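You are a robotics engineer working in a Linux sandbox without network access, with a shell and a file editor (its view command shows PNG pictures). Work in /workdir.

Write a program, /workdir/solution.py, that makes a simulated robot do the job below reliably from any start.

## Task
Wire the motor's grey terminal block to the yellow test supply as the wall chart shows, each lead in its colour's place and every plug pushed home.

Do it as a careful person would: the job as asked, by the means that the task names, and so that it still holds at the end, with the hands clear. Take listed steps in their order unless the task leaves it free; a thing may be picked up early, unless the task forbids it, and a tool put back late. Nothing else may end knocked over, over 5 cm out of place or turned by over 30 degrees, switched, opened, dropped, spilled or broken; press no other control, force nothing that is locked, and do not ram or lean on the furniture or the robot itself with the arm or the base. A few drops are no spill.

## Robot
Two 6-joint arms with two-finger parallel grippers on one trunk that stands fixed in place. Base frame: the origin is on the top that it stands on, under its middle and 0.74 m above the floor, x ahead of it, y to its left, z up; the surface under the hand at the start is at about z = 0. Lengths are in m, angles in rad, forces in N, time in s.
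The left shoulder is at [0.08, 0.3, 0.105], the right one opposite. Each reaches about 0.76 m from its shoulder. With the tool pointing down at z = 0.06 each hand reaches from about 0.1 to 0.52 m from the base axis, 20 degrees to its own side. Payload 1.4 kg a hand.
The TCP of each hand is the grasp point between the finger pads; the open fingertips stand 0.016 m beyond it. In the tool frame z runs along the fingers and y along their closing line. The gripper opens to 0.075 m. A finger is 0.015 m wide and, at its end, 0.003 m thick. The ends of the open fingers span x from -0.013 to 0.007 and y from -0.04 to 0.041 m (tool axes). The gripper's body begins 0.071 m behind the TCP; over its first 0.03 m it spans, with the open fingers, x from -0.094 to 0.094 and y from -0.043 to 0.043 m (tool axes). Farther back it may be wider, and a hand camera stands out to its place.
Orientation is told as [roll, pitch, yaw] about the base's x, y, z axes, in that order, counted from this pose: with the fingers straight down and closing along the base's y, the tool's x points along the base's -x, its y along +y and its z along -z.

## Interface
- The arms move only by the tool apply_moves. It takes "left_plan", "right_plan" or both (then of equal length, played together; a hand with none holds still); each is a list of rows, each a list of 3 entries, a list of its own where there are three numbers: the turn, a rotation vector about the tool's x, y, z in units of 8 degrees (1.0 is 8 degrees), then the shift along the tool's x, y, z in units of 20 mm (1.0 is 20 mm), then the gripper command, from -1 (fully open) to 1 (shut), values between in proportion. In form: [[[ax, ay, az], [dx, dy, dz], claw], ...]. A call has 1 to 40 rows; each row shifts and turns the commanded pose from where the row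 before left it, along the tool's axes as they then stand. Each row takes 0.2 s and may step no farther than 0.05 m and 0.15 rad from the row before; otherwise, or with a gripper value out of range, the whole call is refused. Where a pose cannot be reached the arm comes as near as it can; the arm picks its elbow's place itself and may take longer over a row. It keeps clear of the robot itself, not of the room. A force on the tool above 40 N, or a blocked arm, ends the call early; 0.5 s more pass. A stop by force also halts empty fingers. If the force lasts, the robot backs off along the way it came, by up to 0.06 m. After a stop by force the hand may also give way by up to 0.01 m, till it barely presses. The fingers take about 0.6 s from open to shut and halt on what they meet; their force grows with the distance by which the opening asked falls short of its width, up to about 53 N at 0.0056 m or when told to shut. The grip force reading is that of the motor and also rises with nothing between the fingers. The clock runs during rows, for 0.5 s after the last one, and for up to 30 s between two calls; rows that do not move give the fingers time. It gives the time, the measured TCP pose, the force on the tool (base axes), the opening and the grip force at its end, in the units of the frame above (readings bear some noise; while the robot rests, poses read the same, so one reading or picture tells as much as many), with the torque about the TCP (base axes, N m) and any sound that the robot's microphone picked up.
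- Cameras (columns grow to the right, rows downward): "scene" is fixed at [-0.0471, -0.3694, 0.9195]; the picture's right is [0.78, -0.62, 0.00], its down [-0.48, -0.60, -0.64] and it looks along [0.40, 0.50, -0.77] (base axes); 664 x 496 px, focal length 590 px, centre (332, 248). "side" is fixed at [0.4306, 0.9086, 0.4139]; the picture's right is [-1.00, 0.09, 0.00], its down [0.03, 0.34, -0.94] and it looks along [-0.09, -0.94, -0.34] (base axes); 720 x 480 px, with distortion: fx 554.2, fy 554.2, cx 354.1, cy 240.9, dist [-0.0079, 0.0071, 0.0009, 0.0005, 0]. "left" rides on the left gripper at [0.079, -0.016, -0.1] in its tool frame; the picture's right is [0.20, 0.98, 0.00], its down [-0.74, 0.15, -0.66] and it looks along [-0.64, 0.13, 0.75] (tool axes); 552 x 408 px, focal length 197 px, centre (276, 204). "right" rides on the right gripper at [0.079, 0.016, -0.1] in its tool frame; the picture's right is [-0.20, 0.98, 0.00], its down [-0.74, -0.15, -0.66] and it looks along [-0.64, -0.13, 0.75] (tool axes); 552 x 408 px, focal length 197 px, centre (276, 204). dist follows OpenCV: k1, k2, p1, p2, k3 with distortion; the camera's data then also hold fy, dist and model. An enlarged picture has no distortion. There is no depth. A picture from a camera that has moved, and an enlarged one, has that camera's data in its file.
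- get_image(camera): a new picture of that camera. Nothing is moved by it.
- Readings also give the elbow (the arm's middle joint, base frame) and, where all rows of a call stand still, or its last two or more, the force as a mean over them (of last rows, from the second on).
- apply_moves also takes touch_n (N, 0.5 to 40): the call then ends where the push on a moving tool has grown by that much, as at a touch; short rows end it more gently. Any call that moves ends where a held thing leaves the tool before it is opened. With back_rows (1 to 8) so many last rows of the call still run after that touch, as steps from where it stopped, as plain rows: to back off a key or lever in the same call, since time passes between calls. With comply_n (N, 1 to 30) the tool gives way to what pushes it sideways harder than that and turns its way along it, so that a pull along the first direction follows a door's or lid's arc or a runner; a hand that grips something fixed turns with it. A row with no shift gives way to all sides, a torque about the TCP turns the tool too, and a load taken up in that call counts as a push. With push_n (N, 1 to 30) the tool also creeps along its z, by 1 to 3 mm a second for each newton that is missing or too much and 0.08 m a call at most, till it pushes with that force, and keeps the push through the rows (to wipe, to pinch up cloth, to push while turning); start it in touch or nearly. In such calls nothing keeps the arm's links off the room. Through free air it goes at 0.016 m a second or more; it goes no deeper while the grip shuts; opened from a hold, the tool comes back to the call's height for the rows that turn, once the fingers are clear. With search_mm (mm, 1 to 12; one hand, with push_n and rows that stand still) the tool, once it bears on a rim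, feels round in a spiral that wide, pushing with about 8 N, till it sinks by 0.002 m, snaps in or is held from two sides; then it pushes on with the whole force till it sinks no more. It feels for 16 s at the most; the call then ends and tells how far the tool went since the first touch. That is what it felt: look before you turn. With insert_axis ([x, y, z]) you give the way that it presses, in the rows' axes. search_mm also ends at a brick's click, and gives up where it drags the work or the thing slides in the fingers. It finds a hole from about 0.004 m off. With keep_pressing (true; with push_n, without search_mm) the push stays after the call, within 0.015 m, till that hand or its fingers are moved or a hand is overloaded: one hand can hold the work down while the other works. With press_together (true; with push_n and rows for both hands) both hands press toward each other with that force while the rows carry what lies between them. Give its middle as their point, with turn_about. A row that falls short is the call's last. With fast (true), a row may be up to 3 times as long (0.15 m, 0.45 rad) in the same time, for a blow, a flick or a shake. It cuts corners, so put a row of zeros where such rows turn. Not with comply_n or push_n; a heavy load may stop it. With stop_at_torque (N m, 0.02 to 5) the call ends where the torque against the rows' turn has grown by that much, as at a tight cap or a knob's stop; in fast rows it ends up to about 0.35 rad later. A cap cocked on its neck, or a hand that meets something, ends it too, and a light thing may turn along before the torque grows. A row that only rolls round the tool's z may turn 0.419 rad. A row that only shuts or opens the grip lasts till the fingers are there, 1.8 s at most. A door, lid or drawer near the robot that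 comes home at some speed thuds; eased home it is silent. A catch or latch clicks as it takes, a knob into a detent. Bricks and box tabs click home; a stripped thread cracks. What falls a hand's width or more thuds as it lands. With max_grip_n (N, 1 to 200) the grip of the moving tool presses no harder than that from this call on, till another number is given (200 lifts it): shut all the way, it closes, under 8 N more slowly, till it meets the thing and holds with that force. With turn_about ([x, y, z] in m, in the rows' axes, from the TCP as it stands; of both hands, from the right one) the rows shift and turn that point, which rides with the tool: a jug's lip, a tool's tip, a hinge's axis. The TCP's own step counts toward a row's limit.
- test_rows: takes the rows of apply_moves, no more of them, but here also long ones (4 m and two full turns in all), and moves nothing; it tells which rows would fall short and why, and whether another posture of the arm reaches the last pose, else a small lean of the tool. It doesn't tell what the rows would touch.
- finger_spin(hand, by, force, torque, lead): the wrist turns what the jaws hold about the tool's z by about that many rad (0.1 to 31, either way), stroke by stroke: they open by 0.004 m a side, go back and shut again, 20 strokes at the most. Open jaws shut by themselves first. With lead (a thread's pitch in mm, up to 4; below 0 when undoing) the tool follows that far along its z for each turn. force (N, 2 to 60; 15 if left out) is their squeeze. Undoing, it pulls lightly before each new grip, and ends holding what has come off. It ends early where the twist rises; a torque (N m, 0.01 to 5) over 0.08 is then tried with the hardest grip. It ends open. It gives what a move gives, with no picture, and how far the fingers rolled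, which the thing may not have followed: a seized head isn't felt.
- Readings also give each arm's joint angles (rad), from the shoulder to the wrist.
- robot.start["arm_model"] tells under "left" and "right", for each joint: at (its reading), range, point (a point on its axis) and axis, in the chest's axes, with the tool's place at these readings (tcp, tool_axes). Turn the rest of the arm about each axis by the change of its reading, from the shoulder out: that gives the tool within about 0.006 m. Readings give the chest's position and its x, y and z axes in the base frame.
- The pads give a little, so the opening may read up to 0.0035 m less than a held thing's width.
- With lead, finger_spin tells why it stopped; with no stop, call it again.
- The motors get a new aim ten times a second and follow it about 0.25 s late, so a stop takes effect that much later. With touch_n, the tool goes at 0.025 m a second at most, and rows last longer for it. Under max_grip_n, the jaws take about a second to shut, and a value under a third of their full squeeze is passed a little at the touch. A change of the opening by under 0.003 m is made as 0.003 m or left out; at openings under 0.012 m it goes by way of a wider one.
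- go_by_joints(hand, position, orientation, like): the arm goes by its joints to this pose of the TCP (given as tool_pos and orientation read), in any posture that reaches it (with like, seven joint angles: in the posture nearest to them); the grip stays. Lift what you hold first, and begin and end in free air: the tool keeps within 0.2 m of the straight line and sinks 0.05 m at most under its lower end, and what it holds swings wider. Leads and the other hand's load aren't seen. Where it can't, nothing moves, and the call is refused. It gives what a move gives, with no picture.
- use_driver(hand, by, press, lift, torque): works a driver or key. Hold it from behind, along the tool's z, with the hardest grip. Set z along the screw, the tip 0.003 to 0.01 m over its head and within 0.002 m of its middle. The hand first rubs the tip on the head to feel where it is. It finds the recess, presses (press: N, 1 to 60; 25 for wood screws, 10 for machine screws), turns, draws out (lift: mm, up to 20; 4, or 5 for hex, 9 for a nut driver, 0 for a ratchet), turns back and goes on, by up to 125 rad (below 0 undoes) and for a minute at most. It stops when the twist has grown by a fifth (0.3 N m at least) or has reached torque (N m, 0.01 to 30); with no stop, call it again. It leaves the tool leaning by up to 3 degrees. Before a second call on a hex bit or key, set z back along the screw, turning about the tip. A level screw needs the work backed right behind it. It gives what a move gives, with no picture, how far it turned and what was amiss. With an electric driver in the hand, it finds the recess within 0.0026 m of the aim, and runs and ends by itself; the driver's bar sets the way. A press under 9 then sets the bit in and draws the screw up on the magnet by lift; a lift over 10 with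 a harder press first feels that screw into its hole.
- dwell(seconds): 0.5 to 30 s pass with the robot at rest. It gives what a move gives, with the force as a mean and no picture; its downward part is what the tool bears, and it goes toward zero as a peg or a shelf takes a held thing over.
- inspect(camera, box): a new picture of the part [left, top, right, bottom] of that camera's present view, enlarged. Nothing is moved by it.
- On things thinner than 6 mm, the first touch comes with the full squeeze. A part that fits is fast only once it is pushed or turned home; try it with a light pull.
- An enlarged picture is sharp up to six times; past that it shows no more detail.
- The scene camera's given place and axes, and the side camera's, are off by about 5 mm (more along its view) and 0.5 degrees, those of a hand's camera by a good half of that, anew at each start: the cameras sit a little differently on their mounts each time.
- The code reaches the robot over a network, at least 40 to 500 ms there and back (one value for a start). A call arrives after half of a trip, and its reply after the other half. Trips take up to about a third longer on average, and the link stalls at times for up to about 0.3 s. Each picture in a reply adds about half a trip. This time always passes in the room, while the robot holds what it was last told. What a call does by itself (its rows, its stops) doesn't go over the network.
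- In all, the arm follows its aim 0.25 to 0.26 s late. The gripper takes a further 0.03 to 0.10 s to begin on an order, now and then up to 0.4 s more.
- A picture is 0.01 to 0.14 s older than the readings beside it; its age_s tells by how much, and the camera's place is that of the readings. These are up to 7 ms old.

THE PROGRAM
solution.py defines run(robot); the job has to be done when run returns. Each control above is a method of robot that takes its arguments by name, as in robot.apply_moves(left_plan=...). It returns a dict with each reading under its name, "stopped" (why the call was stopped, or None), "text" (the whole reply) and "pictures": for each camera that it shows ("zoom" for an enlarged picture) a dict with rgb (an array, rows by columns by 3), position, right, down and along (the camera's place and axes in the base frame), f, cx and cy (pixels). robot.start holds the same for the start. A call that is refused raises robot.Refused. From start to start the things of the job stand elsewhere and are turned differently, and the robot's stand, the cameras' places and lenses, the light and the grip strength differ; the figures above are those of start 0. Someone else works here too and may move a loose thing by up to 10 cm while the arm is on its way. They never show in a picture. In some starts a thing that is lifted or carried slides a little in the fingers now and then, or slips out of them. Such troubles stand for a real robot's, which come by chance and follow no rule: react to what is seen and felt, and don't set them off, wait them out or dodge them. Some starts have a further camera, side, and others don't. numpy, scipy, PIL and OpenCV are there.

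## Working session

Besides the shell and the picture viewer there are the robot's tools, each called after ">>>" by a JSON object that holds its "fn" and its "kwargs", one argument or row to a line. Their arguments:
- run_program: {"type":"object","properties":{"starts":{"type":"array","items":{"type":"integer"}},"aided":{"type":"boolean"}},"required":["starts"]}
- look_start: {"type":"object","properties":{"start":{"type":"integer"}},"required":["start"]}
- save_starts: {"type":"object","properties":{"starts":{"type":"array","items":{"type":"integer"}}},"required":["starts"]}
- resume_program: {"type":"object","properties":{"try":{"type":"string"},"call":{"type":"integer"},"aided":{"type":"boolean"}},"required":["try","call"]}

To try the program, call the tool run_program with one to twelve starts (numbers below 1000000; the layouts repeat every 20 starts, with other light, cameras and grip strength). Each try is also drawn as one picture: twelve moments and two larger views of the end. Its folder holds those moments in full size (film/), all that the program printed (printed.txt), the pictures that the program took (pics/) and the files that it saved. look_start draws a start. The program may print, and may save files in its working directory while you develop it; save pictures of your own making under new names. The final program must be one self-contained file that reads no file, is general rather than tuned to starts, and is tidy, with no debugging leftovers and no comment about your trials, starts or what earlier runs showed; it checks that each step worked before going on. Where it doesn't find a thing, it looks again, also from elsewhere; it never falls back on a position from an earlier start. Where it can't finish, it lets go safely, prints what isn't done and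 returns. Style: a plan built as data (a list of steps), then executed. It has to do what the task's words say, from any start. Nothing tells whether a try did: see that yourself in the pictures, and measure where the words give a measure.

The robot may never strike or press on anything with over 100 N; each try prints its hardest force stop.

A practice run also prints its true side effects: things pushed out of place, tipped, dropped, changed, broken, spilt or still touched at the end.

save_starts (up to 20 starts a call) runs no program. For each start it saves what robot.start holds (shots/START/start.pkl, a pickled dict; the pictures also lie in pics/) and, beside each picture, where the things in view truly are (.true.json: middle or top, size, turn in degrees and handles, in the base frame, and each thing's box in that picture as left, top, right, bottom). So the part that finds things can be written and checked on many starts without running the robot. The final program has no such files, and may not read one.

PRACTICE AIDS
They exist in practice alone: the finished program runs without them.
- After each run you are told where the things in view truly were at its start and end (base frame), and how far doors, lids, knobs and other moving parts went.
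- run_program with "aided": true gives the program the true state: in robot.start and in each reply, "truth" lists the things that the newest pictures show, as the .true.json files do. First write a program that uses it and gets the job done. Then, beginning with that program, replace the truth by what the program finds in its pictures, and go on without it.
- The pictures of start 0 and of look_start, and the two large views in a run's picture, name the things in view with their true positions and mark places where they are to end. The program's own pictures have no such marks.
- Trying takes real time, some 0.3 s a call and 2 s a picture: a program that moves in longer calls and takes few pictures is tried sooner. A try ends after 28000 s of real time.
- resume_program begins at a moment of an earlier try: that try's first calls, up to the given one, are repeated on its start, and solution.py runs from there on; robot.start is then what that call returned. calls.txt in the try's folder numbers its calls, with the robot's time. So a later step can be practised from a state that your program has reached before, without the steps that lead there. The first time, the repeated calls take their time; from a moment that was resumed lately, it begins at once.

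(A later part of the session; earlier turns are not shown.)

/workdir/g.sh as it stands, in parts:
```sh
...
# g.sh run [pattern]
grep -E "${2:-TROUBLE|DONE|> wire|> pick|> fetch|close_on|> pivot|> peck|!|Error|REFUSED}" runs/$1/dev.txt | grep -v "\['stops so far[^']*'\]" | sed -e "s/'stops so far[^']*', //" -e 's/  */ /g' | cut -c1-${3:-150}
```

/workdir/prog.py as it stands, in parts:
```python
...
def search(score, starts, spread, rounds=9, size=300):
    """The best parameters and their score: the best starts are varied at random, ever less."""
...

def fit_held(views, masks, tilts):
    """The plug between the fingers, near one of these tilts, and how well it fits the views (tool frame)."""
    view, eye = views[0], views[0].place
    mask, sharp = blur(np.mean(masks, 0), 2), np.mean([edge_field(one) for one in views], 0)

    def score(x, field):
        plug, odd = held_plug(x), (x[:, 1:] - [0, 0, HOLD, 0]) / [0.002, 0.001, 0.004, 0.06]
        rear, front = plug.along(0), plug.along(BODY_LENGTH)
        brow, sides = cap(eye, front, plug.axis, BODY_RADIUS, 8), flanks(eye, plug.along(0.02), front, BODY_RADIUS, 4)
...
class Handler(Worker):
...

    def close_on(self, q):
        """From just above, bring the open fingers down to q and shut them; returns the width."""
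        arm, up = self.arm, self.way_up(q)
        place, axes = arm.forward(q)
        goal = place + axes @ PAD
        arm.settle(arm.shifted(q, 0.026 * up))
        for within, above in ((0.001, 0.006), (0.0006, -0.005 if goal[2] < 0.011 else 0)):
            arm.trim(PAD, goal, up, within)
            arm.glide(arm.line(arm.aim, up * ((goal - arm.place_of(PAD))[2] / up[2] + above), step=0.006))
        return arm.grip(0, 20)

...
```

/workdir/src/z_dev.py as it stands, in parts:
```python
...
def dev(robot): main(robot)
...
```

```bash
cd /workdir; for s in 30 31 32 33 34 35; do tail -1 runs/021_start$s/dev.txt | cut -c1-250; done; cat > summ.py <<'E'
"""compact story of a run: python3 summ.py 021_start30"""
import sys,re
for run in sys.argv[1:]:
    print('==',run); line=''
    for l in open('runs/%s/dev.txt'%run):
        m=re.match(r'\[(\d+) t(\d+) p(\d+)\] +(.*)',l)
        if not m: continue
        k,t,p,s=m.groups()
        if s.startswith('> wire'): print(line); line='[%s t%s p%s] %s:'%(k,t,p,s[8:-1])
        elif s.startswith('> survey'): line+=' S'
        elif s.startswith('> examine'): line+=' e'
        elif s.startswith('> pick'):
            m=re.search(r'Plug\(\[(.*?)\] ax\[(.*?)\].*Grasp\((.*?)\)( CROSSED)?',s); line+=' PICK@%s(%s %s%s)'%(k,','.join(m[1].replace('.','').split()),m[3],' X' if m[4] else '')
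        elif s.startswith('> fetch'):
            m=re.search(r'Plug\(\[(.*?)\]',s); line+=' FETCH@%s(%s)'%(k,','.join(m[1].replace('.','').split()) if m else '')
        elif s.startswith('close_on'): line+=' w%.1f'%(1e3*float(s.split('->')[1]))
        elif s.startswith('fit_held'):
            m=re.search(r'Held\(a(\S+).*\) (\S+)\)',s); line+=' %.0f'%float(m[1])+('?' if float(m[2])<.5 else '')
        elif s.startswith('> pivot'): line+=' P%.0f'%(57.3*float(s[9:-1]))
        elif s.startswith('loosen'): line+='g%.0f'%float(s.split()[-1])
        elif s.startswith('> insert'): line+=' INS@%s'%k
        elif s.startswith('> peck'): line+=' *'
        elif s.startswith('> sweep'): line+=' SWEEP'
        elif s.startswith('> check'): line+=' CHECK'
        elif s.startswith('DONE'): line+=' DONE'
        elif s.startswith('TROUBLE'): line+=' !!@%s %s;'%(k,s[11:][:70])
        elif s.startswith('REFUSED'): line+=' !!@%s %s;'%(k,s[:70])
    print(line)
E
python3 summ.py 021_start3{0,1,2,3,4,5}
```

```text
[1595 t2106 p526] END {'go_by_joints': 16.24210834503174, 'apply_moves': 3088.218681335449, 'inspect': 511.4001295566559} 3685.3513934612274 76.411365289
[1302 t2004 p369] END {'go_by_joints': 13.856876134872437, 'apply_moves': 2494.6968772411346, 'inspect': 448.604608297348} 3003.3255434036255 52.099528668
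[1363 t2021 p373] END {'go_by_joints': 11.747474670410156, 'apply_moves': 2585.8871450424194, 'inspect': 448.4060070514679} 3096.276664018631 55.901265682
[1515 t2082 p468] END {'go_by_joints': 16.601220846176147, 'apply_moves': 2598.738049507141, 'inspect': 469.1336531639099} 3145.7735664844513 67.901282131
[1520 t2222 p415] END {'go_by_joints': 13.88790488243103, 'apply_moves': 3259.3060331344604, 'inspect': 550.3865184783936} 3877.6176795959473 60.639076286
[1416 t2007 p406] END {'go_by_joints': 10.435544490814209, 'apply_moves': 2720.164661169052, 'inspect': 488.8045463562012} 3279.052723646164 64.880526501
== 021_start30
 S
[95 t155 p48] brown L: e e PICK@109(191,-104,42 c0.11 o0.026 t7) w12.1 8 INS@123 8 8 8 * 8 * DONE
[176 t259 p68] brown F1: S e PICK@214(172,94,6 c2.19 o0.026 t-82) w12.1 -84 P16g9 11 INS@247 11 11 11 * 11 * 11 * 11 * SWEEP 11 11 11 * 11 * 12 * DONE
[419 t524 p128] green E: e e PICK@442(175,269,6 c2.86 o0.026 t-82) w13.4 -66? P16g9 21 INS@475 21 21 21 * 21 * DONE
[530 t666 p153] green FR: S e FETCH@566(240,-114,11) w0.0 !!@586 fetch the cord is not between the fingers;
[589 t744 p177] green FR: S e FETCH@625(240,-114,11) w0.0 !!@641 fetch the cord is not between the fingers;
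[644 t819 p201] green FR: S e FETCH@680(240,-114,11) w2.0
[709 t917 p228] blue N: e PICK@716(235,386,6 c0.38 o0.026 t90) w12.1 87 P16g10 19 INS@748 20 20 20 * 19 * !!@807 peck the plug does not snap home;
[813 t1045 p246] blue N: S e e FETCH@856(212,158,6) w0.0 !!@875 fetch the cord is not between the fingers;
[878 t1141 p273] blue N: S e e FETCH@921(184,114,6) w0.0 !!@937 fetch the cord is not between the fingers;
[940 t1230 p300] blue B2: S e e FETCH@983(212,158,6) w2.2
[1007 t1335 p327] blue B2: S e e FETCH@1050(180,133,16) w2.6
[1074 t1424 p354] blue B2: S e e e FETCH@1133(224,70,17) w2.2
[1156 t1546 p388] black B1: e e S e e FETCH@1213(276,288,6) w0.0 !!@1231 fetch the cord is not between the fingers;
[1234 t1652 p421] black B1: S e e FETCH@1277(345,298,6) w2.6
[1301 t1749 p448] black B1: S e e PICK@1344(255,212,6 c1.35 o0.021 t-68 X) w11.9 -68 P16g9 15 INS@1379 15 15 15 * 15 * 14 * DONE
[1473 t1949 p491] black F2: S e PICK@1509(301,67,13 c3.45 o0.021 t-22 X) w11.7 -38 P16g9 24 INS@1546 25 25 25 * 26 * DONE
== 021_start31
 S
[74 t131 p38] brown L: e e S e e FETCH@128(128,428,6) w2.7
[159 t295 p72] brown L: S e e PICK@199(122,515,6 c2.88 o0.021 t90 X) w11.7 88 P32g10 32 INS@237 32 32 32 * 32 * DONE
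[299 t507 p109] brown F1: S e FETCH@332(157,479,6) w2.4
[355 t614 p131] brown F1: S e PICK@388(176,577,6 c0.74 o0.026 t90) w12.0 90 P16g10 21 INS@419 22 21 21 * 21 * !!@475 peck the plug does not snap home;
[481 t804 p164] brown F1: S e PICK@514(343,439,6 c1.68 o0.026 t-60) w12.0 -59 P16g9 13 INS@549 13 13 13 * 12 * DONE
[604 t982 p198] green E: e PICK@611(76,526,6 c0.34 o0.026 t90) w12.0 91 P20g10 25 INS@648 25 25 25 * 25 * DONE
[697 t1115 p215] green FR: S e PICK@730(104,458,6 c0.34 o0.026 t90) w12.0 87 P16g10 22 INS@765 22 22 22 * 22 * DONE
[826 t1303 p249] blue N: e PICK@833(320,315,6 c0.34 o0.026 t90) w12.3 86 P24g10 28 INS@866 29 29 29 * 29 * 29 * !!@945 peck the plug does not snap home;
[951 t1491 p271] blue N: S e PICK@984(181,495,6 c0.77 o0.026 t-75) w12.0 -76 P16g10 15 INS@1016 15 15 15 * 16 * 14 * 15 * SWEEP 15 15 15 * 16 * 15 * DONE
[1199 t1827 p328] blue B2: S e FETCH@1232(358,328,6) w0.0 !!@1252 fetch the cord is not between the fingers;
[1255 t1926 p350] blue B2: S FETCH@1281() w0.9 !!@1299 fetch the cord is not between the fingers;
== 021_start32
 S
[83 t149 p42] brown L: e e PICK@97(272,-164,6 c1.49 o0.026 t-90) w12.0 -90 P16g10 17 INS@134 17 17 17 * 17 * DONE
[201 t317 p63] brown F1: S e PICK@234(216,251,6 c0.34 o0.026 t90 X) w11.9 95 P16g10 18 INS@268 19 19 19 * 19 * DONE
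[327 t494 p97] green E: e PICK@334(219,425,6 c0.34 o0.026 t90) w11.9 90 P16g9 17 INS@368 17 18 17 * 17 * 17 * DONE
[447 t654 p119] green FR: S e FETCH@480(337,33,12) w2.5
[503 t754 p141] green FR: S e PICK@536(263,-8,11 c0.31 o0.026 t68) w12.0 57 P32g10 33 INS@570 33 33 33 * 32 * 33 * !!@652 peck the plug does not snap home;
[658 t971 p178] green FR: S e PICK@691(281,7,6 c0.35 o0.026 t90) w11.9 91 P32g9 35 INS@726 35 35 35 * 35 * DONE
[783 t1155 p212] blue N: e PICK@790(126,225,6 c0.35 o0.026 t90) w11.9 90 P16g9 18 INS@825 17 18 18 * 18 * DONE
[888 t1296 p230] blue B2: S e PICK@921(154,108,6 c0.34 o0.026 t90) w12.1 90 P28g9 28 INS@953 28 28 28 * DONE
[988 t1449 p260] black B1: e e S e e FETCH@1051() w2.4
[1077 t1619 p295] black B1: S e PICK@1110(246,118,6 c1.26 o0.026 t-60) w11.7 -62 P16g10 12 INS@1142 13 13 13 * 13 * 13 * 13 * SWEEP 13 13 13 * 13 * DONE
[1302 t1921 p348] black F2: S e FETCH@1335() w0.6 !!@1360 fetch the cord is not between the fingers;
== 021_start33
 S
[74 t119 p38] brown L: e PICK@81(57,121,6 c1.01 o0.026 t90) w11.8 89 P16g10 20 INS@114 22 22 22 * 22 * DONE
[167 t231 p56] brown F1: S e FETCH@200(149,329,6) w1.2
[226 t323 p78] brown F1: S e FETCH@259(201,276,11) w2.5
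[297 t442 p106] brown F1: S e PICK@330(261,333,6 c0.86 o0.026 t90) w11.8 89 P16g10 20 INS@363 21 21 21 * 21 * 21 * 21 * SWEEP 21 21 21 * 21 * 20 * 21 * !!@552 insert the pin does not find the socket;
[558 t725 p168] green E: e e PICK@572(340,-37,6 c0.55 o0.026 t98) w11.8 96 P16g9 17 INS@606 17 17 17 * 16 * !!@664 peck the plug does not snap home;
[670 t871 p189] green E: S e e PICK@710(226,254,23 c1.89 o0.026 t-75) w11.8 -71 P16g9 20 INS@744 20 20 20 * DONE
[781 t1014 p222] green FR: S e FETCH@814(147,298,6) w2.8
[852 t1132 p250] green FR: S e FETCH@885(263,183,6) w2.8
[913 t1226 p272] green FR: S e FETCH@946(256,232,6) w2.8
[969 t1309 p294] blue N: e PICK@976(324,135,6 c0.55 o0.026 t98) w12.1 98 P16 !!@991 pivot the hand is held back;
[997 t1358 p299] blue N: S e e PICK@1037(229,120,6 c0.35 o0.026 t90) w11.8 86 P16 !!@1051 pivot the hand is held back;
[1057 t1448 p323] blue N: S e PICK@1090(279,72,6 c0.38 o0.026 t90) w12.1 90 P16 !!@1105 pivot the hand is held back;
[1111 t1528 p344] blue B2: S e e PICK@1151(260,117,6 c0.44 o0.026 t90) w12.1 89 P20 !!@1167 pivot the hand is held back;
[1173 t1620 p368] blue B2: S e e PICK@1213(251,96,6 c0.38 o0.026 t90) w11.8 89 P20 !!@1229 pivot the hand is held back;
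[1235 t1713 p392] blue B2: S e e PICK@1275(259,116,6 c0.52 o0.026 t90) w12.1 90 P20 !!@1290 pivot the hand is held back;
[1296 t1805 p416] black B1: e PICK@1303(180,99,6 c0.34 o0.026 t90) w11.8 86 P16g10 22 INS@1338 23 23 22 * 23 * DONE
[1394 t1929 p434] black F2: S e PICK@1427(221,362,6 c2.52 o0.026 t-90) w12.1 -92 P16g10 15 INS@1461 15 15 15 * 15 * DONE
== 021_start34
 S
[80 t139 p42] brown L: e e PICK@94(153,131,13 c0.56 o0.026 t-75) w12.0 -73 P16g9 17 INS@126 17 17 17 * 17 * DONE
[181 t294 p63] brown F1: S e PICK@220(173,254,6 c0.79 o0.026 t60) w12.0 56 P16g9 22 INS@253 22 22 22 * 22 * DONE
[306 t480 p101] green E: e PICK@313(249,11,6 c0.39 o0.026 t82) w12.2 79 P16g9 19 INS@344 20 20 20 * 20 * DONE
[394 t610 p118] green FR: S e PICK@433(269,398,6 c3.75 o0.021 t-90) w0.0 !!@447 pick the plug is not between the fingers;
[450 t701 p142] green FR: S e FETCH@489(270,420,6) w2.5
[512 t807 p168] green FR: S e PICK@551(301,209,6 c3.02 o0.021 t60 X) w13.5 !!@566 pick the plug is not between the fingers;
[569 t894 p192] blue N: e e PICK@583(384,-161,6 c1.56 o0.026 t-60) w11.8 -59 P16g9 13 INS@616 12 12 12 * 12 * DONE
[665 t1038 p212] blue B2: S e PICK@704(383,181,14 c1.44 o0.026 t68) w11.6 44 P32g9 62 P32g8 36 INS@756 36 36 36 * DONE
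[797 t1237 p247] black B1: e PICK@804(120,-31,6 c0.44 o0.026 t90) w11.8 86 P24g9 24 INS@842 23 23 23 * 23 * 24 * 23 * SWEEP 23 22 23 * 23 * 22 * 22 * !!@1028 insert the pin does not find the socket;
[1034 t1551 p293] black B1: S e PICK@1073(326,88,6 c0.35 o0.026 t90) w12.0 91 P24g9 28 INS@1108 28 29 29 * 29 * 30 * 27 * SWEEP 28 28 29 * 29 * 30 * 29 * !!@1311 insert the pin does not find the socket;
[1317 t1927 p359] black B1: S e e PICK@1363(290,141,6 c0.77 o0.026 t-75) w12.0 -76 P16g8 15 INS@1394 15 15 15 * 15 * 15 * 15 * SWEEP 14 15 15 * DONE
== 021_start35
 S
[89 t149 p46] brown L: e e PICK@103(285,83,6 c0.35 o0.026 t90) w12.2 86 P16g8 21 INS@136 20 21 21 * !!@157 peck the plug does not snap home;
[163 t269 p62] brown L: S e e PICK@209(259,311,12 c0.42 o0.026 t-68) w12.2 -69 P16g9 16 INS@242 16 16 16 * !!@264 peck the plug does not snap home;
[270 t435 p98] brown L: S e PICK@309(333,320,9 c0.58 o0.026 t-45) w11.8 -38 P16g8 17 INS@341 17 17 17 * !!@368 peck the plug does not snap home;
[374 t588 p132] brown F1: S e e PICK@420(300,324,6 c0.72 o0.026 t98) w12.2 96 P16g8 18 INS@451 19 19 19 * DONE
[484 t754 p169] green E: e PICK@491(123,117,6 c0.34 o0.026 t90) w12.2 92 P16g8 19 INS@523 19 19 19 * 18 * 18 * 19 * SWEEP 19 19 19 * 18 * 19 * DONE
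[684 t1011 p211] green FR: S e PICK@723(176,70,6 c1.48 o0.026 t-82 X) w12.2 -84 P16g9 12 INS@758 11 11 11 * 11 * DONE
[815 t1196 p249] blue N: e e PICK@829(122,70,6 c0.76 o0.026 t105) w11.8 101 P16g8 17 INS@862 17 17 17 * 17 * 17 * 17 * SWEEP 17 17 17 * 16 * 17 * 17 * !!@1059 insert the pin does not find the socket;
[1065 t1507 p297] blue N: S e PICK@1104(245,352,6 c0.34 o0.026 t90) w12.2 90 P16g9 14 INS@1138 16 15 16 * 15 * 15 * 15 * SWEEP 15 16 15 * 15 * DONE
[1286 t1794 p354] blue B2: S e FETCH@1325(135,249,6) w2.6
[1354 t1901 p380] blue B2: S e FETCH@1393(237,280,6) w2.6
```

```bash
cd /workdir && show(){ awk -v a=$2 -v b=$3 '{k=substr($1,2)+0} k>=a&&k<=b' runs/021_start$1/dev.txt | sed -e 's/  */ /g' -e "s/'stops so far[^']*', //" | cut -c1-${4:-150}; echo; }; show 35 136 157; show 35 255 264; show 35 355 368;  show 30 785 807; show 31 460 475; show 31 935 945; show 32 640 652; show 33 650 664; show 34 1500 1520
```

```text
[136 t228 p55] fit_held ((V54) (.) .) -> (Held(a20.9 rear[-5.2 0.5 7.5] tip[12.2 -0.1 53.3]) 0.8094) 
[136 t228 p55] > insert (L)
[139 t239 p55] settle () -> None bias [ 1. 1. 2. 5. 0. -0.] off [ 1. -0. -1. 1. -0. 4.]
[140 t239 p56] fit_held ((V55) (.) .) -> (Held(a20.5 rear[-5.1 0.4 7.4] tip[12. 0. 53.3]) 0.8621) 
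[141 t239 p57] fit_socket (V56 [0.4038 0.4474 0.0547] 0.006) -> ([0.4044 0.4423 0.0547] 0.13077389) 
[143 t245 p57] settle () -> None bias [-2. 6. -0. 3. 2. -1.] off [ 1. 1. -1. 1. -0. -0.]
[144 t245 p58] fit_held ((V55 V57) (. .) .) -> (Held(a20.6 rear[-5.2 0.4 7.5] tip[12. 0. 53.4]) 0.8673) 
[145 t245 p59] fit_socket (V58 [0.4038 0.4474 0.0547] 0.006) -> ([0.4004 0.4433 0.0547] 0.13013682) 
[146 t247 p59] trim () -> False at [ 1.7 1.1 19.8]
[147 t248 p59] nod () -> None at [404.8 448.3 1. ]
[148 t248 p60] fit_held ((V55 V57 V59) (. . .) .) -> (Held(a20.6 rear[-5.2 0.5 7.4] tip[12. 0. 53.3]) 0.8629) 
[148 t248 p60] > peck ([0.4038 0.4474 0.0547] [0. 0. 0.])
[149 t248 p61] fit_socket (V60 [0.4038 0.4474 0.0547] 0.006) -> ([0.4026 0.4399 0.0547] 0.117559664) 
[150 t251 p61] trim () -> False at [1.3 1. 8.5]
[151 t252 p61] nod () -> None at [403.8 447.9 1.5]
[153 t254 p62] press (8) -> False tip [ -8.1 -6.1 -17. ] F [-1.8, 0.1, -0.8]
[154 t256 p62] press (6.5) -> False tip [ -7.9 -5.2 -22.4] F [2.0, 0.8, 5.9]
[155 t257 p62] press (5) -> False tip [ -6.8 -5.9 -22.5] F [1.0, -0.2, 6.5]
[156 t258 p62] press (0) -> False tip [ -3.4 -3.3 -21.6] F [1.7, 0.1, 1.0]
[157 t260 p62] TROUBLE in peck the plug does not snap home
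[157 t260 p62] > recover ()

[255 t414 p96] fit_held ((V91 V93 V95) (. . .) .) -> (Held(a16.4 rear[-5.5 0.5 5.8] tip[ 8.3 0.2 52.8]) 0.8045) 
[255 t414 p96] > peck ([0.4038 0.4474 0.0547] [0. 0. 0.])
[256 t414 p97] fit_socket (V96 [0.4038 0.4474 0.0547] 0.006) -> ([0.4024 0.4474 0.0547] 0.025878638) 
[257 t416 p97] trim () -> False at [2.2 0.1 8.9]
[258 t418 p97] nod () -> None at [403.8 447.8 2.1]
[260 t420 p98] press (8) -> False tip [ -7.5 -2.7 -14.7] F [-2.6, -1.7, 0.5]
[261 t421 p98] press (6.5) -> False tip [ -7.8 -2.2 -23.3] F [1.0, 0.8, 0.5]
[262 t423 p98] press (5) -> False tip [ -6.9 -1.4 -29.3] F [0.9, 1.1, 1.0]
[263 t424 p98] press (0) -> False tip [ -3.5 -0.3 -30.9] F [-0.6, 0.0, -1.3]
[264 t425 p98] TROUBLE in peck the plug does not snap home
[264 t425 p98] > recover ()

[359 t568 p130] trim () -> True at [1.2 0.3 6.5]
[360 t568 p131] fit_socket (V130 [0.4038 0.4474 0.0547] 0.006) -> ([0.4021 0.4467 0.0547] 0.026925474) 
[361 t569 p131] trim () -> False at [1.3 0.2 6.5]
[362 t571 p131] nod () -> None at [403.8 447. -0.5]
[364 t573 p132] press (8) -> False tip [ -7.3 -2.4 -19.2] F [0.6, 0.7, 1.1]
[365 t574 p132] press (6.5) -> False tip [ -7.9 -2.5 -31.4] F [0.7, 1.1, 1.7]
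[366 t576 p132] press (5) -> False tip [ -6.4 -0.7 -39.9] F [-0.9, 0.9, 0.7]
[367 t577 p132] press (0) -> False tip [ -1.9 2. -42.3] F [2.3, 1.9, 0.0]
[368 t578 p132] TROUBLE in peck the plug does not snap home
[368 t578 p132] > recover ()

[785 t1014 p243] fit_held ((V242) (.) .) -> (Held(a19.0 rear[-5.3 0.7 6.1] tip[10.7 0.6 52.4]) 0.799) 
[785 t1014 p243] > peck ([0.404 0.274 0.0528] [0.0007 0.0021 0. ])
[786 t1014 p244] fit_socket (V243 [0.404 0.274 0.0528] 0.006) -> ([0.404 0.2738 0.0528] 0.94480115) 
[789 t1017 p244] trim () -> True at [ 1. -0. 6.9]
[790 t1017 p245] fit_socket (V244 [0.404 0.2738 0.0528] 0.006) -> ([0.4041 0.274 0.0528] 0.93769723) 
[791 t1018 p245] trim () -> False at [ 0.8 -0.3 6.9]
[792 t1020 p245] nod () -> None at [403.9 275.5 0.3]
[794 t1021 p246] press (8) -> False tip [-0.8 0.1 -8.1] F [1.2, -0.3, 4.3]
[795 t1022 p246] press (13) -> False tip [ -1.1 -0.3 -15. ] F [1.1, 0.2, 9.2]
[796 t1024 p246] press (16) -> False tip [ -1.6 -0.4 -17.5] F [-2.2, 0.4, 12.9]
[797 t1024 p246] press (17) -> False tip [ -1.2 -0.6 -17.6] F [1.9, -0.2, 16.7]
[798 t1026 p246] press (20) -> False tip [ -1.5 -1.1 -17.7] F [0.8, 0.7, 18.9]
[799 t1027 p246] press (24) -> False tip [ -2.9 -0.8 -19.1] F [0.2, 1.3, 21.5]
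[800 t1028 p246] press (27) -> False tip [ -4.5 -1.1 -22.3] F [0.7, 0.8, 24.3]
[801 t1029 p246] press (30) -> False tip [ -5.5 -0.7 -24.8] F [-0.6, 0.2, 26.7]
[802 t1030 p246] press (32) -> False tip [ -4.9 -0.6 -25.2] F [0.1, -0.2, 31.2]
[803 t1031 p246] press (34) -> False tip [ -4.9 -0.6 -25.5] F [0.4, 0.5, 31.0]
[804 t1033 p246] press (17) -> False tip [ -1.1 -0.5 -18.4] F [0.2, 0.7, 19.4]
[805 t1035 p246] press (5) -> False tip [ -0.2 0.5 -16.2] F [-2.8, 1.1, 3.8]
[806 t1036 p246] press (0) -> False tip [ 0.1 0.9 -15.1] F [-0.4, 0.9, -0.4]
[807 t1037 p246] TROUBLE in peck the plug does not snap home
[807 t1037 p246] > recover ()

[460 t773 p163] nod () -> None at [421.5 415.2 1.8]
[462 t775 p164] press (8) -> False tip [-0.3 -0. -8.3] F [0.9, 0.6, 4.8]
[463 t777 p164] press (13) -> False tip [ -0.6 0.3 -14.7] F [1.2, -0.5, 10.0]
[464 t778 p164] press (16) -> False tip [ -0.3 0.7 -15.4] F [2.0, 0.8, 16.6]
[465 t779 p164] press (17) -> False tip [ -0.4 0.8 -15.5] F [3.3, 0.9, 18.4]
[466 t781 p164] press (20) -> False tip [ -0.9 0.6 -16. ] F [1.6, -0.2, 19.6]
[467 t782 p164] press (24) -> False tip [ -1.9 0.5 -16.9] F [-1.1, -1.3, 21.8]
[468 t784 p164] press (27) -> False tip [ -3.3 -0.3 -19.8] F [1.2, -0.5, 23.9]
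[469 t785 p164] press (30) -> False tip [ -4.2 -0.4 -23.1] F [2.4, -0.7, 26.9]
[470 t786 p164] press (32) -> False tip [ -4.3 -0.5 -23.9] F [1.6, -0.9, 30.8]
[471 t788 p164] press (34) -> False tip [ -4.5 -0.9 -24.5] F [-0.3, -1.5, 31.7]
[472 t790 p164] press (17) -> False tip [ -0.1 -0.1 -17.9] F [-0.6, 0.8, 20.1]
[473 t792 p164] press (5) -> False tip [ 0.7 -0.3 -16.7] F [-1.2, -1.9, 5.5]
[474 t794 p164] press (0) -> False tip [ 1.1 -0.5 -16.1] F [-1.1, -1.8, -0.2]
[475 t794 p164] TROUBLE in peck the plug does not snap home
[475 t794 p164] > recover ()

[936 t1465 p271] press (8) -> False tip [-0.6 -1.6 -8.3] F [1.3, 0.4, 4.4]
[937 t1467 p271] press (13) -> False tip [ -1.2 -2.9 -16.3] F [2.1, 1.3, 11.1]
[938 t1468 p271] press (16) -> False tip [ -1.6 -4. -18. ] F [1.3, 1.4, 15.9]
[939 t1470 p271] press (17) -> False tip [ -2.3 -3.5 -18.5] F [1.2, 2.0, 16.9]
[940 t1471 p271] press (20) -> False tip [ -3.2 -4.2 -19.2] F [0.3, 0.1, 19.0]
[941 t1473 p271] press (24) -> False tip [ -5. -5.7 -24.6] F [0.9, -0.9, 21.6]
[942 t1475 p271] press (13.5) -> False tip [ -0.2 -3. -17.7] F [-0.3, 0.1, 16.0]
[943 t1478 p271] press (5) -> False tip [ 0.3 -1.2 -15.9] F [-1.4, -0.4, 5.5]
[944 t1479 p271] press (0) -> False tip [ 0.8 -0.6 -15. ] F [-2.6, -1.6, -0.8]
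[945 t1480 p271] TROUBLE in peck the plug does not snap home
[945 t1480 p271] > recover ()

[640 t941 p177] trim () -> False at [ 0.8 -0.9 5.5]
[641 t943 p177] nod () -> None at [399.4 -61. 2.3]
[643 t946 p178] press (8) -> False tip [-1.6 1. -8.3] F [0.9, -2.2, 4.7]
[644 t948 p178] press (13) -> False tip [ -3.5 1.8 -15.1] F [2.4, -1.6, 9.9]
[645 t949 p178] press (16) -> False tip [ -4.2 2.3 -17.2] F [-0.7, -0.8, 12.2]
[646 t950 p178] press (17) -> False tip [ -4.2 2.1 -17.5] F [0.6, -1.0, 16.6]
[647 t952 p178] press (20) -> False tip [ -5.3 2.8 -19. ] F [-0.6, -2.1, 18.2]
[648 t953 p178] press (24) -> False tip [ -6.9 3.7 -21.4] F [-0.4, 0.0, 22.3]
[649 t956 p178] press (13.5) -> False tip [ -2.7 0.9 -16.7] F [0.0, -1.0, 15.3]
[650 t958 p178] press (5) -> False tip [ -1.2 0.2 -13.9] F [-1.1, -0.4, 4.5]
[651 t960 p178] press (0) -> False tip [ -0.6 -0.6 -12.5] F [-3.0, 1.1, -1.5]
[652 t961 p178] TROUBLE in peck the plug does not snap home
[652 t961 p178] > recover ()

[651 t846 p189] press (8) -> False tip [ 1.2 -0.4 -8.7] F [2.6, 2.3, 4.4]
[652 t847 p189] press (13) -> False tip [ 0.5 -0.3 -15.5] F [-0.3, 0.4, 9.8]
[653 t848 p189] press (16) -> False tip [ 0.7 -0.6 -16.1] F [0.1, 0.9, 14.8]
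[654 t849 p189] press (17) -> False tip [ 0.7 -0.6 -16.3] F [-1.2, -0.2, 14.5]
[655 t850 p189] press (20) -> False tip [ 0.6 -0.8 -16.4] F [1.1, 0.7, 18.9]
[656 t852 p189] press (24) -> False tip [ 0. -1. -17.9] F [-0.9, 0.6, 21.1]
[657 t853 p189] press (27) -> False tip [ -1.6 -1.2 -20.9] F [-0.3, 0.8, 23.9]
[658 t854 p189] press (30) -> False tip [ -2.3 -1.2 -23.7] F [0.7, 1.3, 27.5]
[659 t855 p189] press (32) -> False tip [ -2.5 -1.1 -24.2] F [-0.8, 0.5, 28.4]
[660 t856 p189] press (34) -> False tip [ -2.4 -1.1 -24.5] F [0.7, 1.4, 30.0]
[661 t858 p189] press (17) -> False tip [ 1. -0.2 -18.3] F [-0.1, 1.4, 19.4]
[662 t860 p189] press (5) -> False tip [ 1.5 0.6 -16.5] F [0.6, 1.1, 4.3]
[663 t861 p189] press (0) -> False tip [ 1.4 1.1 -16. ] F [-4.2, 0.1, -0.3]
[664 t862 p189] TROUBLE in peck the plug does not snap home
[664 t862 p189] > recover ()

[1500 t2192 p414] fit_socket (V413 [0.4246 0.0293 0.0391] 0.006) -> ([0.4246 0.0292 0.0391] 0.82134324) 
[1501 t2194 p414] trim () -> False at [ 0.8 -1.1 8.7]
[1502 t2196 p414] nod () -> None at [425.9 27.9 5. ]
[1504 t2198 p415] press (8) -> False tip [ 0.1 0.2 -3.7] F [1.9, -2.7, 6.4]
[1505 t2199 p415] press (13) -> False tip [ -1.3 0.2 -16.1] F [1.3, -1.6, 8.2]
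[1506 t2201 p415] press (16) -> False tip [ -1.1 0.5 -17.8] F [1.7, -1.1, 16.2]
[1507 t2202 p415] press (17) -> False tip [ -0.8 0.8 -18. ] F [0.3, -0.2, 14.9]
[1508 t2204 p415] press (20) -> False tip [ -1.3 1. -18.3] F [1.1, -2.2, 18.8]
[1509 t2205 p415] press (24) -> False tip [ -2.4 1.8 -19.8] F [0.0, -0.7, 21.5]
[1510 t2206 p415] press (27) -> False tip [ -3.9 2. -22.1] F [0.0, 0.0, 24.4]
[1511 t2208 p415] ! apply_moves ['heard: snap']
[1511 t2208 p415] press (30) -> True tip [ -3.9 2.4 -31.1] F [0.8, -0.5, 26.8]
[1512 t2210 p415] press (22) -> False tip [ -2.6 0.1 -26.6] F [0.2, 0.0, 23.0]
[1513 t2211 p415] press (15) -> False tip [ -0.3 -1.1 -24.1] F [-0.8, 0.7, 14.5]
[1514 t2213 p415] press (6) -> False tip [ 0.8 -1.3 -21.8] F [-1.3, 0.4, 5.5]
[1515 t2215 p415] press (0) -> False tip [ 1.2 -2. -21.1] F [-0.7, -0.2, -1.3]
[1516 t2217 p415] press (-3) -> False tip [ 1.4 -2.1 -20.8] F [-1.5, 1.2, -3.7]
[1517 t2218 p415] press (0) -> False tip [ 1.3 -1.7 -21. ] F [-1.6, 0.4, -2.1]
[1517 t2218 p415] peck -> (True [0. 0. 0.]) 
[1520 t2222 p415] DONE B1
[1520 t2222 p415] END {'go_by_joints': 13.88790488243103, 'apply_moves': 3259.3060331344604, 'inspect': 550.3865184783936} 3877.6176795959473 60.63907
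```

```bash
cd /workdir && cat land.py; cat fits.py | head -50
```

```text
"""landing pictures of all pecks: python3 land.py run[,run] [lo hi]"""
import sys,re
from fits import *
ims=[]; lo,hi=(int(sys.argv[2]),int(sys.argv[3])) if len(sys.argv)>2 else (0,9999)
for run in sys.argv[1].split(','):
    R=Run('runs/'+run)
    for l in open('runs/'+run+'/dev.txt'):
        m=re.match(r'\[(\d+) t\d+ p(\d+)\] +push \(\(8 13.*tip \[ *(\S+) +(\S+) +([-\d.]+)',l)
        if m and lo<=int(m[2])-1<=hi:
            v=R.view(int(m[2])-1); ims.append(label(v.rgb[54:354,126:426].copy(),'%d %s'%(v.no,m[5])))
n=len(ims); sc=min(1,(1800*1100/(n*300*300))**.5); tile(ims,int(1800/(300*sc)),scale=sc)
"""draw logged fits: python3 fits.py run kinds [from to]"""
import sys,pickle,harness,cv2,numpy as np
from solution import *
def tile(ims,cols,out='v/a.png',scale=1):
    ims=[cv2.resize(i,None,fx=scale,fy=scale,interpolation=cv2.INTER_AREA) for i in ims]
    h=max(i.shape[0] for i in ims); w=max(i.shape[1] for i in ims); W=np.zeros((h*((len(ims)+cols-1)//cols),w*cols,3),np.uint8)
    for k,i in enumerate(ims): W[k//cols*h:k//cols*h+i.shape[0],k%cols*w:k%cols*w+i.shape[1]]=i
    cv2.imwrite(out,W[...,::-1])
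def dots(im,v,P,c=(255,0,255)):
    for u in v.project(np.atleast_2d(P)): cv2.circle(im,tuple(int(np.clip(x,-999,2000)*8) for x in u),9,c,-1,cv2.LINE_AA,3)
def draw(v,p):
    im=v.rgb.copy()
    for e in (flanks(v.place,p.along(0),p.along(BODY_LENGTH),BODY_RADIUS,9),cap(v.place,p.along(0),-p.axis,BODY_RADIUS,7),cap(v.place,p.along(BODY_LENGTH),p.axis,BODY_RADIUS,7),flanks(v.place,p.along(.039),p.along(.046),PIN_RADIUS,3),cap(v.place,p.tip(),p.axis,TIP_RADIUS,3)): dots(im,v,e[0])
    if p.boss is not None: dots(im,v,p.outlet())
    return im
class Run:
    def __init__(s,run):
        s.calls=harness.load(run); s.files=harness.pic_files(run,s.calls); s.pics=[c[2]['pictures']['zoom'] for c in s.calls if c[0]=='inspect']; s.fits=[]
        with open(run+'/fits.pkl','rb') as f:
            while 1:
                try: s.fits.append(pickle.load(f))
                except EOFError: break
    def view(s,no,place=None,axes=None):
        v=View(dict(s.pics[no],rgb=cv2.imread(s.files[no])[...,::-1].copy())); v.no=no
        return v if place is None else v.moved(place,axes)
def label(im,t):
    im=np.ascontiguousarray(im); cv2.putText(im,t,(3,20),0,0.7,(0,0,0),4); cv2.putText(im,t,(3,20),0,0.7,(255,255,255),1); return im
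if __name__=='__main__':
    ims=[]; lo,hi=(int(sys.argv[3]),int(sys.argv[4])) if len(sys.argv)>3 else (0,9999)
    for run in sys.argv[1].split(','):
      R=Run(run)
      if sys.argv[2]=='pics': ims+=[label(R.view(k).rgb,str(k)) for k in range(lo,min(hi+1,len(R.pics)))]
      for name,vs,r,q in R.fits:
        if name in sys.argv[2].split(',') and lo<=vs[-1][0]<=hi:
            v=R.view(*vs[-1])
            if name=='fit_socket': im=v.rgb.copy(); dots(im,v,r+DISC_RADIUS*level(np.arange(16)*np.pi/8))
            else: im=draw(v,Plug(*r))
            ims.append(label(im[:,110:-110],'%d %.2f'%(v.no,q)))
    n=len(ims); w=ims[0].shape[1]; sc=min(1,(1800*1100/(n*w*408))**.5); tile(ims,int(1800/(w*sc)),scale=sc)
```

```bash
cd /workdir && cat > pushes.py <<'E'
import sys,re
for run in sys.argv[1:]:
    cur=[]; surf=[]; name=''
    def flush():
        global cur
        if cur:
            if min(z for f,z,F,s,l in cur)<-9: print(run[-2:],name,'a%s'%a,'k',k0,'surf',surf[-3:],' '.join('%g:%.0f/%.0f%s'%(f,z,F,'*' if s else '') for f,z,F,s,l in cur if f>=13 or s),'rest %.1f'%cur[-1][1],'lat %.0f'%max(l for *_,l in cur))
            else: surf.append(cur[-1][1])
        cur=[]
    for l in open('runs/%s/dev.txt'%run):
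        m=re.match(r'\[(\d+) .*press \((\S+)\) -> (\w+) tip \[ *(\S+) +(\S+) +([-\d.]+) *\] F \[.*, (\S+)\]',l)
        if m:
            if not cur: k0=m[1]
            cur.append((float(m[2]),float(m[6]),float(m[7]),m[3]=='True',(float(m[4])**2+float(m[5])**2)**.5)); continue
        if 'heard' in l and cur: continue
        if 'heard' in l: print('   other',l[:100].strip())
        flush()
        m=re.search(r'> insert \((\w+)',l)
        if m: name=m[1]; surf=[]
        m=re.search(r'Held\(a(\S+)',l)
        if m: a=m[1][:2]
E
python3 pushes.py 021_start3{0,1,2,3,4,5}; python3 fits.py runs/021_start35 pics 0 5
```

```text
30 L a7. k 165 surf [-2.3] 13:-16/8 16:-23/11* 22:-24/22 15:-23/15 rest -20.4 lat 2
30 F1 a11 k 406 surf [-5.2, -5.1, -4.9] 13:-19/9 16:-22/13 17:-22/16 20:-26/18* 22:-27/21 15:-26/14 rest -23.0 lat 2
30 E a20 k 518 surf [-2.2] 13:-16/8 16:-18/14 17:-22/13* 22:-24/18 15:-22/13 rest -20.1 lat 1
30 N a19 k 794 surf [-2.5] 13:-15/9 16:-18/13 17:-18/17 20:-18/19 24:-19/22 27:-22/24 30:-25/27 32:-25/31 34:-26/31 17:-18/19 rest -15.1 lat 6
30 B1 a13 k 1462 surf [-3.6, -3.1] 13:-18/7 16:-24/13* 22:-26/21 15:-24/13 rest -21.1 lat 2
30 F2 a25 k 1584 surf [-2.6] 13:-18/8 16:-24/11* 22:-28/20 15:-24/16 rest -20.7 lat 7
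31 L a31 k 288 surf [-1.7] 13:-17/10 16:-23/14* 22:-26/22 15:-23/16 rest -19.8 lat 7
31 F1 a21 k 462 surf [-2.3] 13:-15/10 16:-15/17 17:-16/18 20:-16/20 24:-17/22 27:-20/24 30:-23/27 32:-24/31 34:-24/32 17:-18/20 rest -16.1 lat 5
31 F1 a12 k 592 surf [-2.9] 13:-15/9 16:-18/14 17:-22/16* 22:-22/20 15:-22/16 rest -20.2 lat 1
31 E a25 k 685 surf [-0.4] 13:-16/10 16:-18/16 17:-23/14* 22:-25/22 15:-23/16 rest -20.2 lat 5
31 FR a22 k 809 surf [-2.2] 13:-15/11 16:-15/15 17:-16/15 20:-16/18 24:-17/22 27:-19/25 30:-23/27 32:-28/29* 22:-24/23 15:-22/15 rest -20.4 lat 6
31 N a28 k 936 surf [-1.2, -1.6] 13:-16/11 16:-18/16 17:-18/17 20:-19/19 24:-25/22 13.5:-18/16 rest -15.0 lat 8
31 N a15 k 1186 surf [-2.9, -3.1, -2.3] 13:-16/10 16:-18/15 17:-19/15 20:-23/16* 22:-25/21 15:-24/14 rest -21.1 lat 4
32 L a17 k 187 surf [-3.6] 13:-16/9 16:-18/14 17:-19/16 20:-20/19 24:-25/21* 22:-26/21 15:-24/16 rest -21.7 lat 1
32 F1 a19 k 312 surf [-3.1] 13:-17/9 16:-20/13 17:-20/17 20:-20/19 24:-22/22 27:-28/24* 22:-27/22 15:-24/16 rest -21.0 lat 6
32 E a17 k 434 surf [-2.6, -2.2] 13:-16/7 16:-18/14 17:-19/16 20:-23/19* 22:-24/22 15:-23/15 rest -20.5 lat 2
32 FR a32 k 643 surf [-0.7, -0.8] 13:-15/10 16:-17/12 17:-18/17 20:-19/18 24:-21/22 13.5:-17/15 rest -12.5 lat 8
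32 FR a34 k 772 surf [-0.5] 13:-17/10 16:-23/15* 22:-27/21 15:-24/16 rest -18.7 lat 6
32 N a18 k 876 surf [-3.2] 13:-17/6 16:-19/14 17:-24/13* 22:-25/20 15:-24/14 rest -21.5 lat 2
32 B2 a28 k 976 surf [] 13:-17/10 16:-20/16 17:-24/16* 22:-27/22 15:-24/17 rest -19.5 lat 5
32 B1 a13 k 1290 surf [-3.4, -3.0, -3.1] 13:-18/8 16:-21/16 17:-26/16* 22:-27/20 15:-25/13 rest -22.1 lat 2
33 L a21 k 153 surf [-0.7] 13:-15/9 16:-17/15 17:-18/16 20:-19/19 24:-24/21* 22:-24/22 15:-22/16 rest -20.1 lat 3
33 E a16 k 651 surf [-3.4] 13:-16/10 16:-16/15 17:-16/14 20:-16/19 24:-18/21 27:-21/24 30:-24/28 32:-24/28 34:-24/30 17:-18/19 rest -16.0 lat 3
33 E a19 k 769 surf [] 13:-16/6 16:-18/14 17:-22/14* 22:-24/22 15:-23/15 rest -20.7 lat 2
33 B1 a22 k 1377 surf [-2.2] 13:-15/10 16:-16/15 17:-16/15 20:-17/19 24:-19/21 27:-20/24 30:-24/27 32:-30/28* 22:-26/23 15:-23/15 rest -20.9 lat 5
33 F2 a15 k 1504 surf [-3.8] 13:-17/9 16:-23/12* 22:-24/21 15:-23/14 rest -20.8 lat 2
34 L a16 k 168 surf [-2.9] 13:-16/9 16:-18/17 17:-18/17 20:-22/18* 22:-23/22 15:-22/15 rest -21.0 lat 3
34 F1 a22 k 291 surf [-2.2] 13:-16/8 16:-17/14 17:-17/17 20:-18/19 24:-20/22 27:-26/26* 22:-25/23 15:-23/15 rest -21.5 lat 5
34 E a19 k 379 surf [-2.9] 13:-15/8 16:-17/14 17:-17/16 20:-18/18 24:-20/22 27:-25/23* 22:-25/23 15:-23/16 rest -21.7 lat 4
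   other [568 t892 p192]   ! apply_moves ['heard: thud']
34 N a11 k 653 surf [-3.6] 13:-16/8 16:-18/15 17:-22/16* 22:-23/22 15:-22/16 rest -21.4 lat 2
34 B2 a36 k 782 surf [] 13:-14/14 16:-15/16 17:-15/18 20:-17/20 24:-20/22 27:-28/26* 22:-26/22 15:-23/15 rest -20.6 lat 8
34 B1 a14 k 1504 surf [-2.7, -2.7, -2.5] 13:-16/8 16:-18/16 17:-18/15 20:-18/19 24:-20/22 27:-22/24 30:-31/27* 22:-27/23 15:-24/14 rest -21.0 lat 5
35 L a20 k 153 surf []  rest -21.6 lat 10
35 L a16 k 260 surf []  rest -30.9 lat 8
35 L a16 k 364 surf []  rest -42.3 lat 8
35 F1 a19 k 473 surf [] 13:-16/10 16:-22/14* 22:-25/22 15:-23/15 rest -20.2 lat 4
35 E a18 k 669 surf [-3.8, -4.5, -4.1] 13:-18/8 16:-20/15 17:-20/17 20:-21/18 24:-22/21 27:-27/23* 22:-26/22 15:-25/16 rest -22.2 lat 4
35 FR a11 k 804 surf [-1.6] 13:-16/8 16:-22/16* 22:-23/21 15:-22/16 rest -19.7 lat 2
35 N a14 k 1273 surf [-4.1, -3.5, -4.3] 13:-17/10 16:-20/14 17:-20/17 20:-25/18* 22:-26/20 15:-25/16 rest -21.9 lat 2
```

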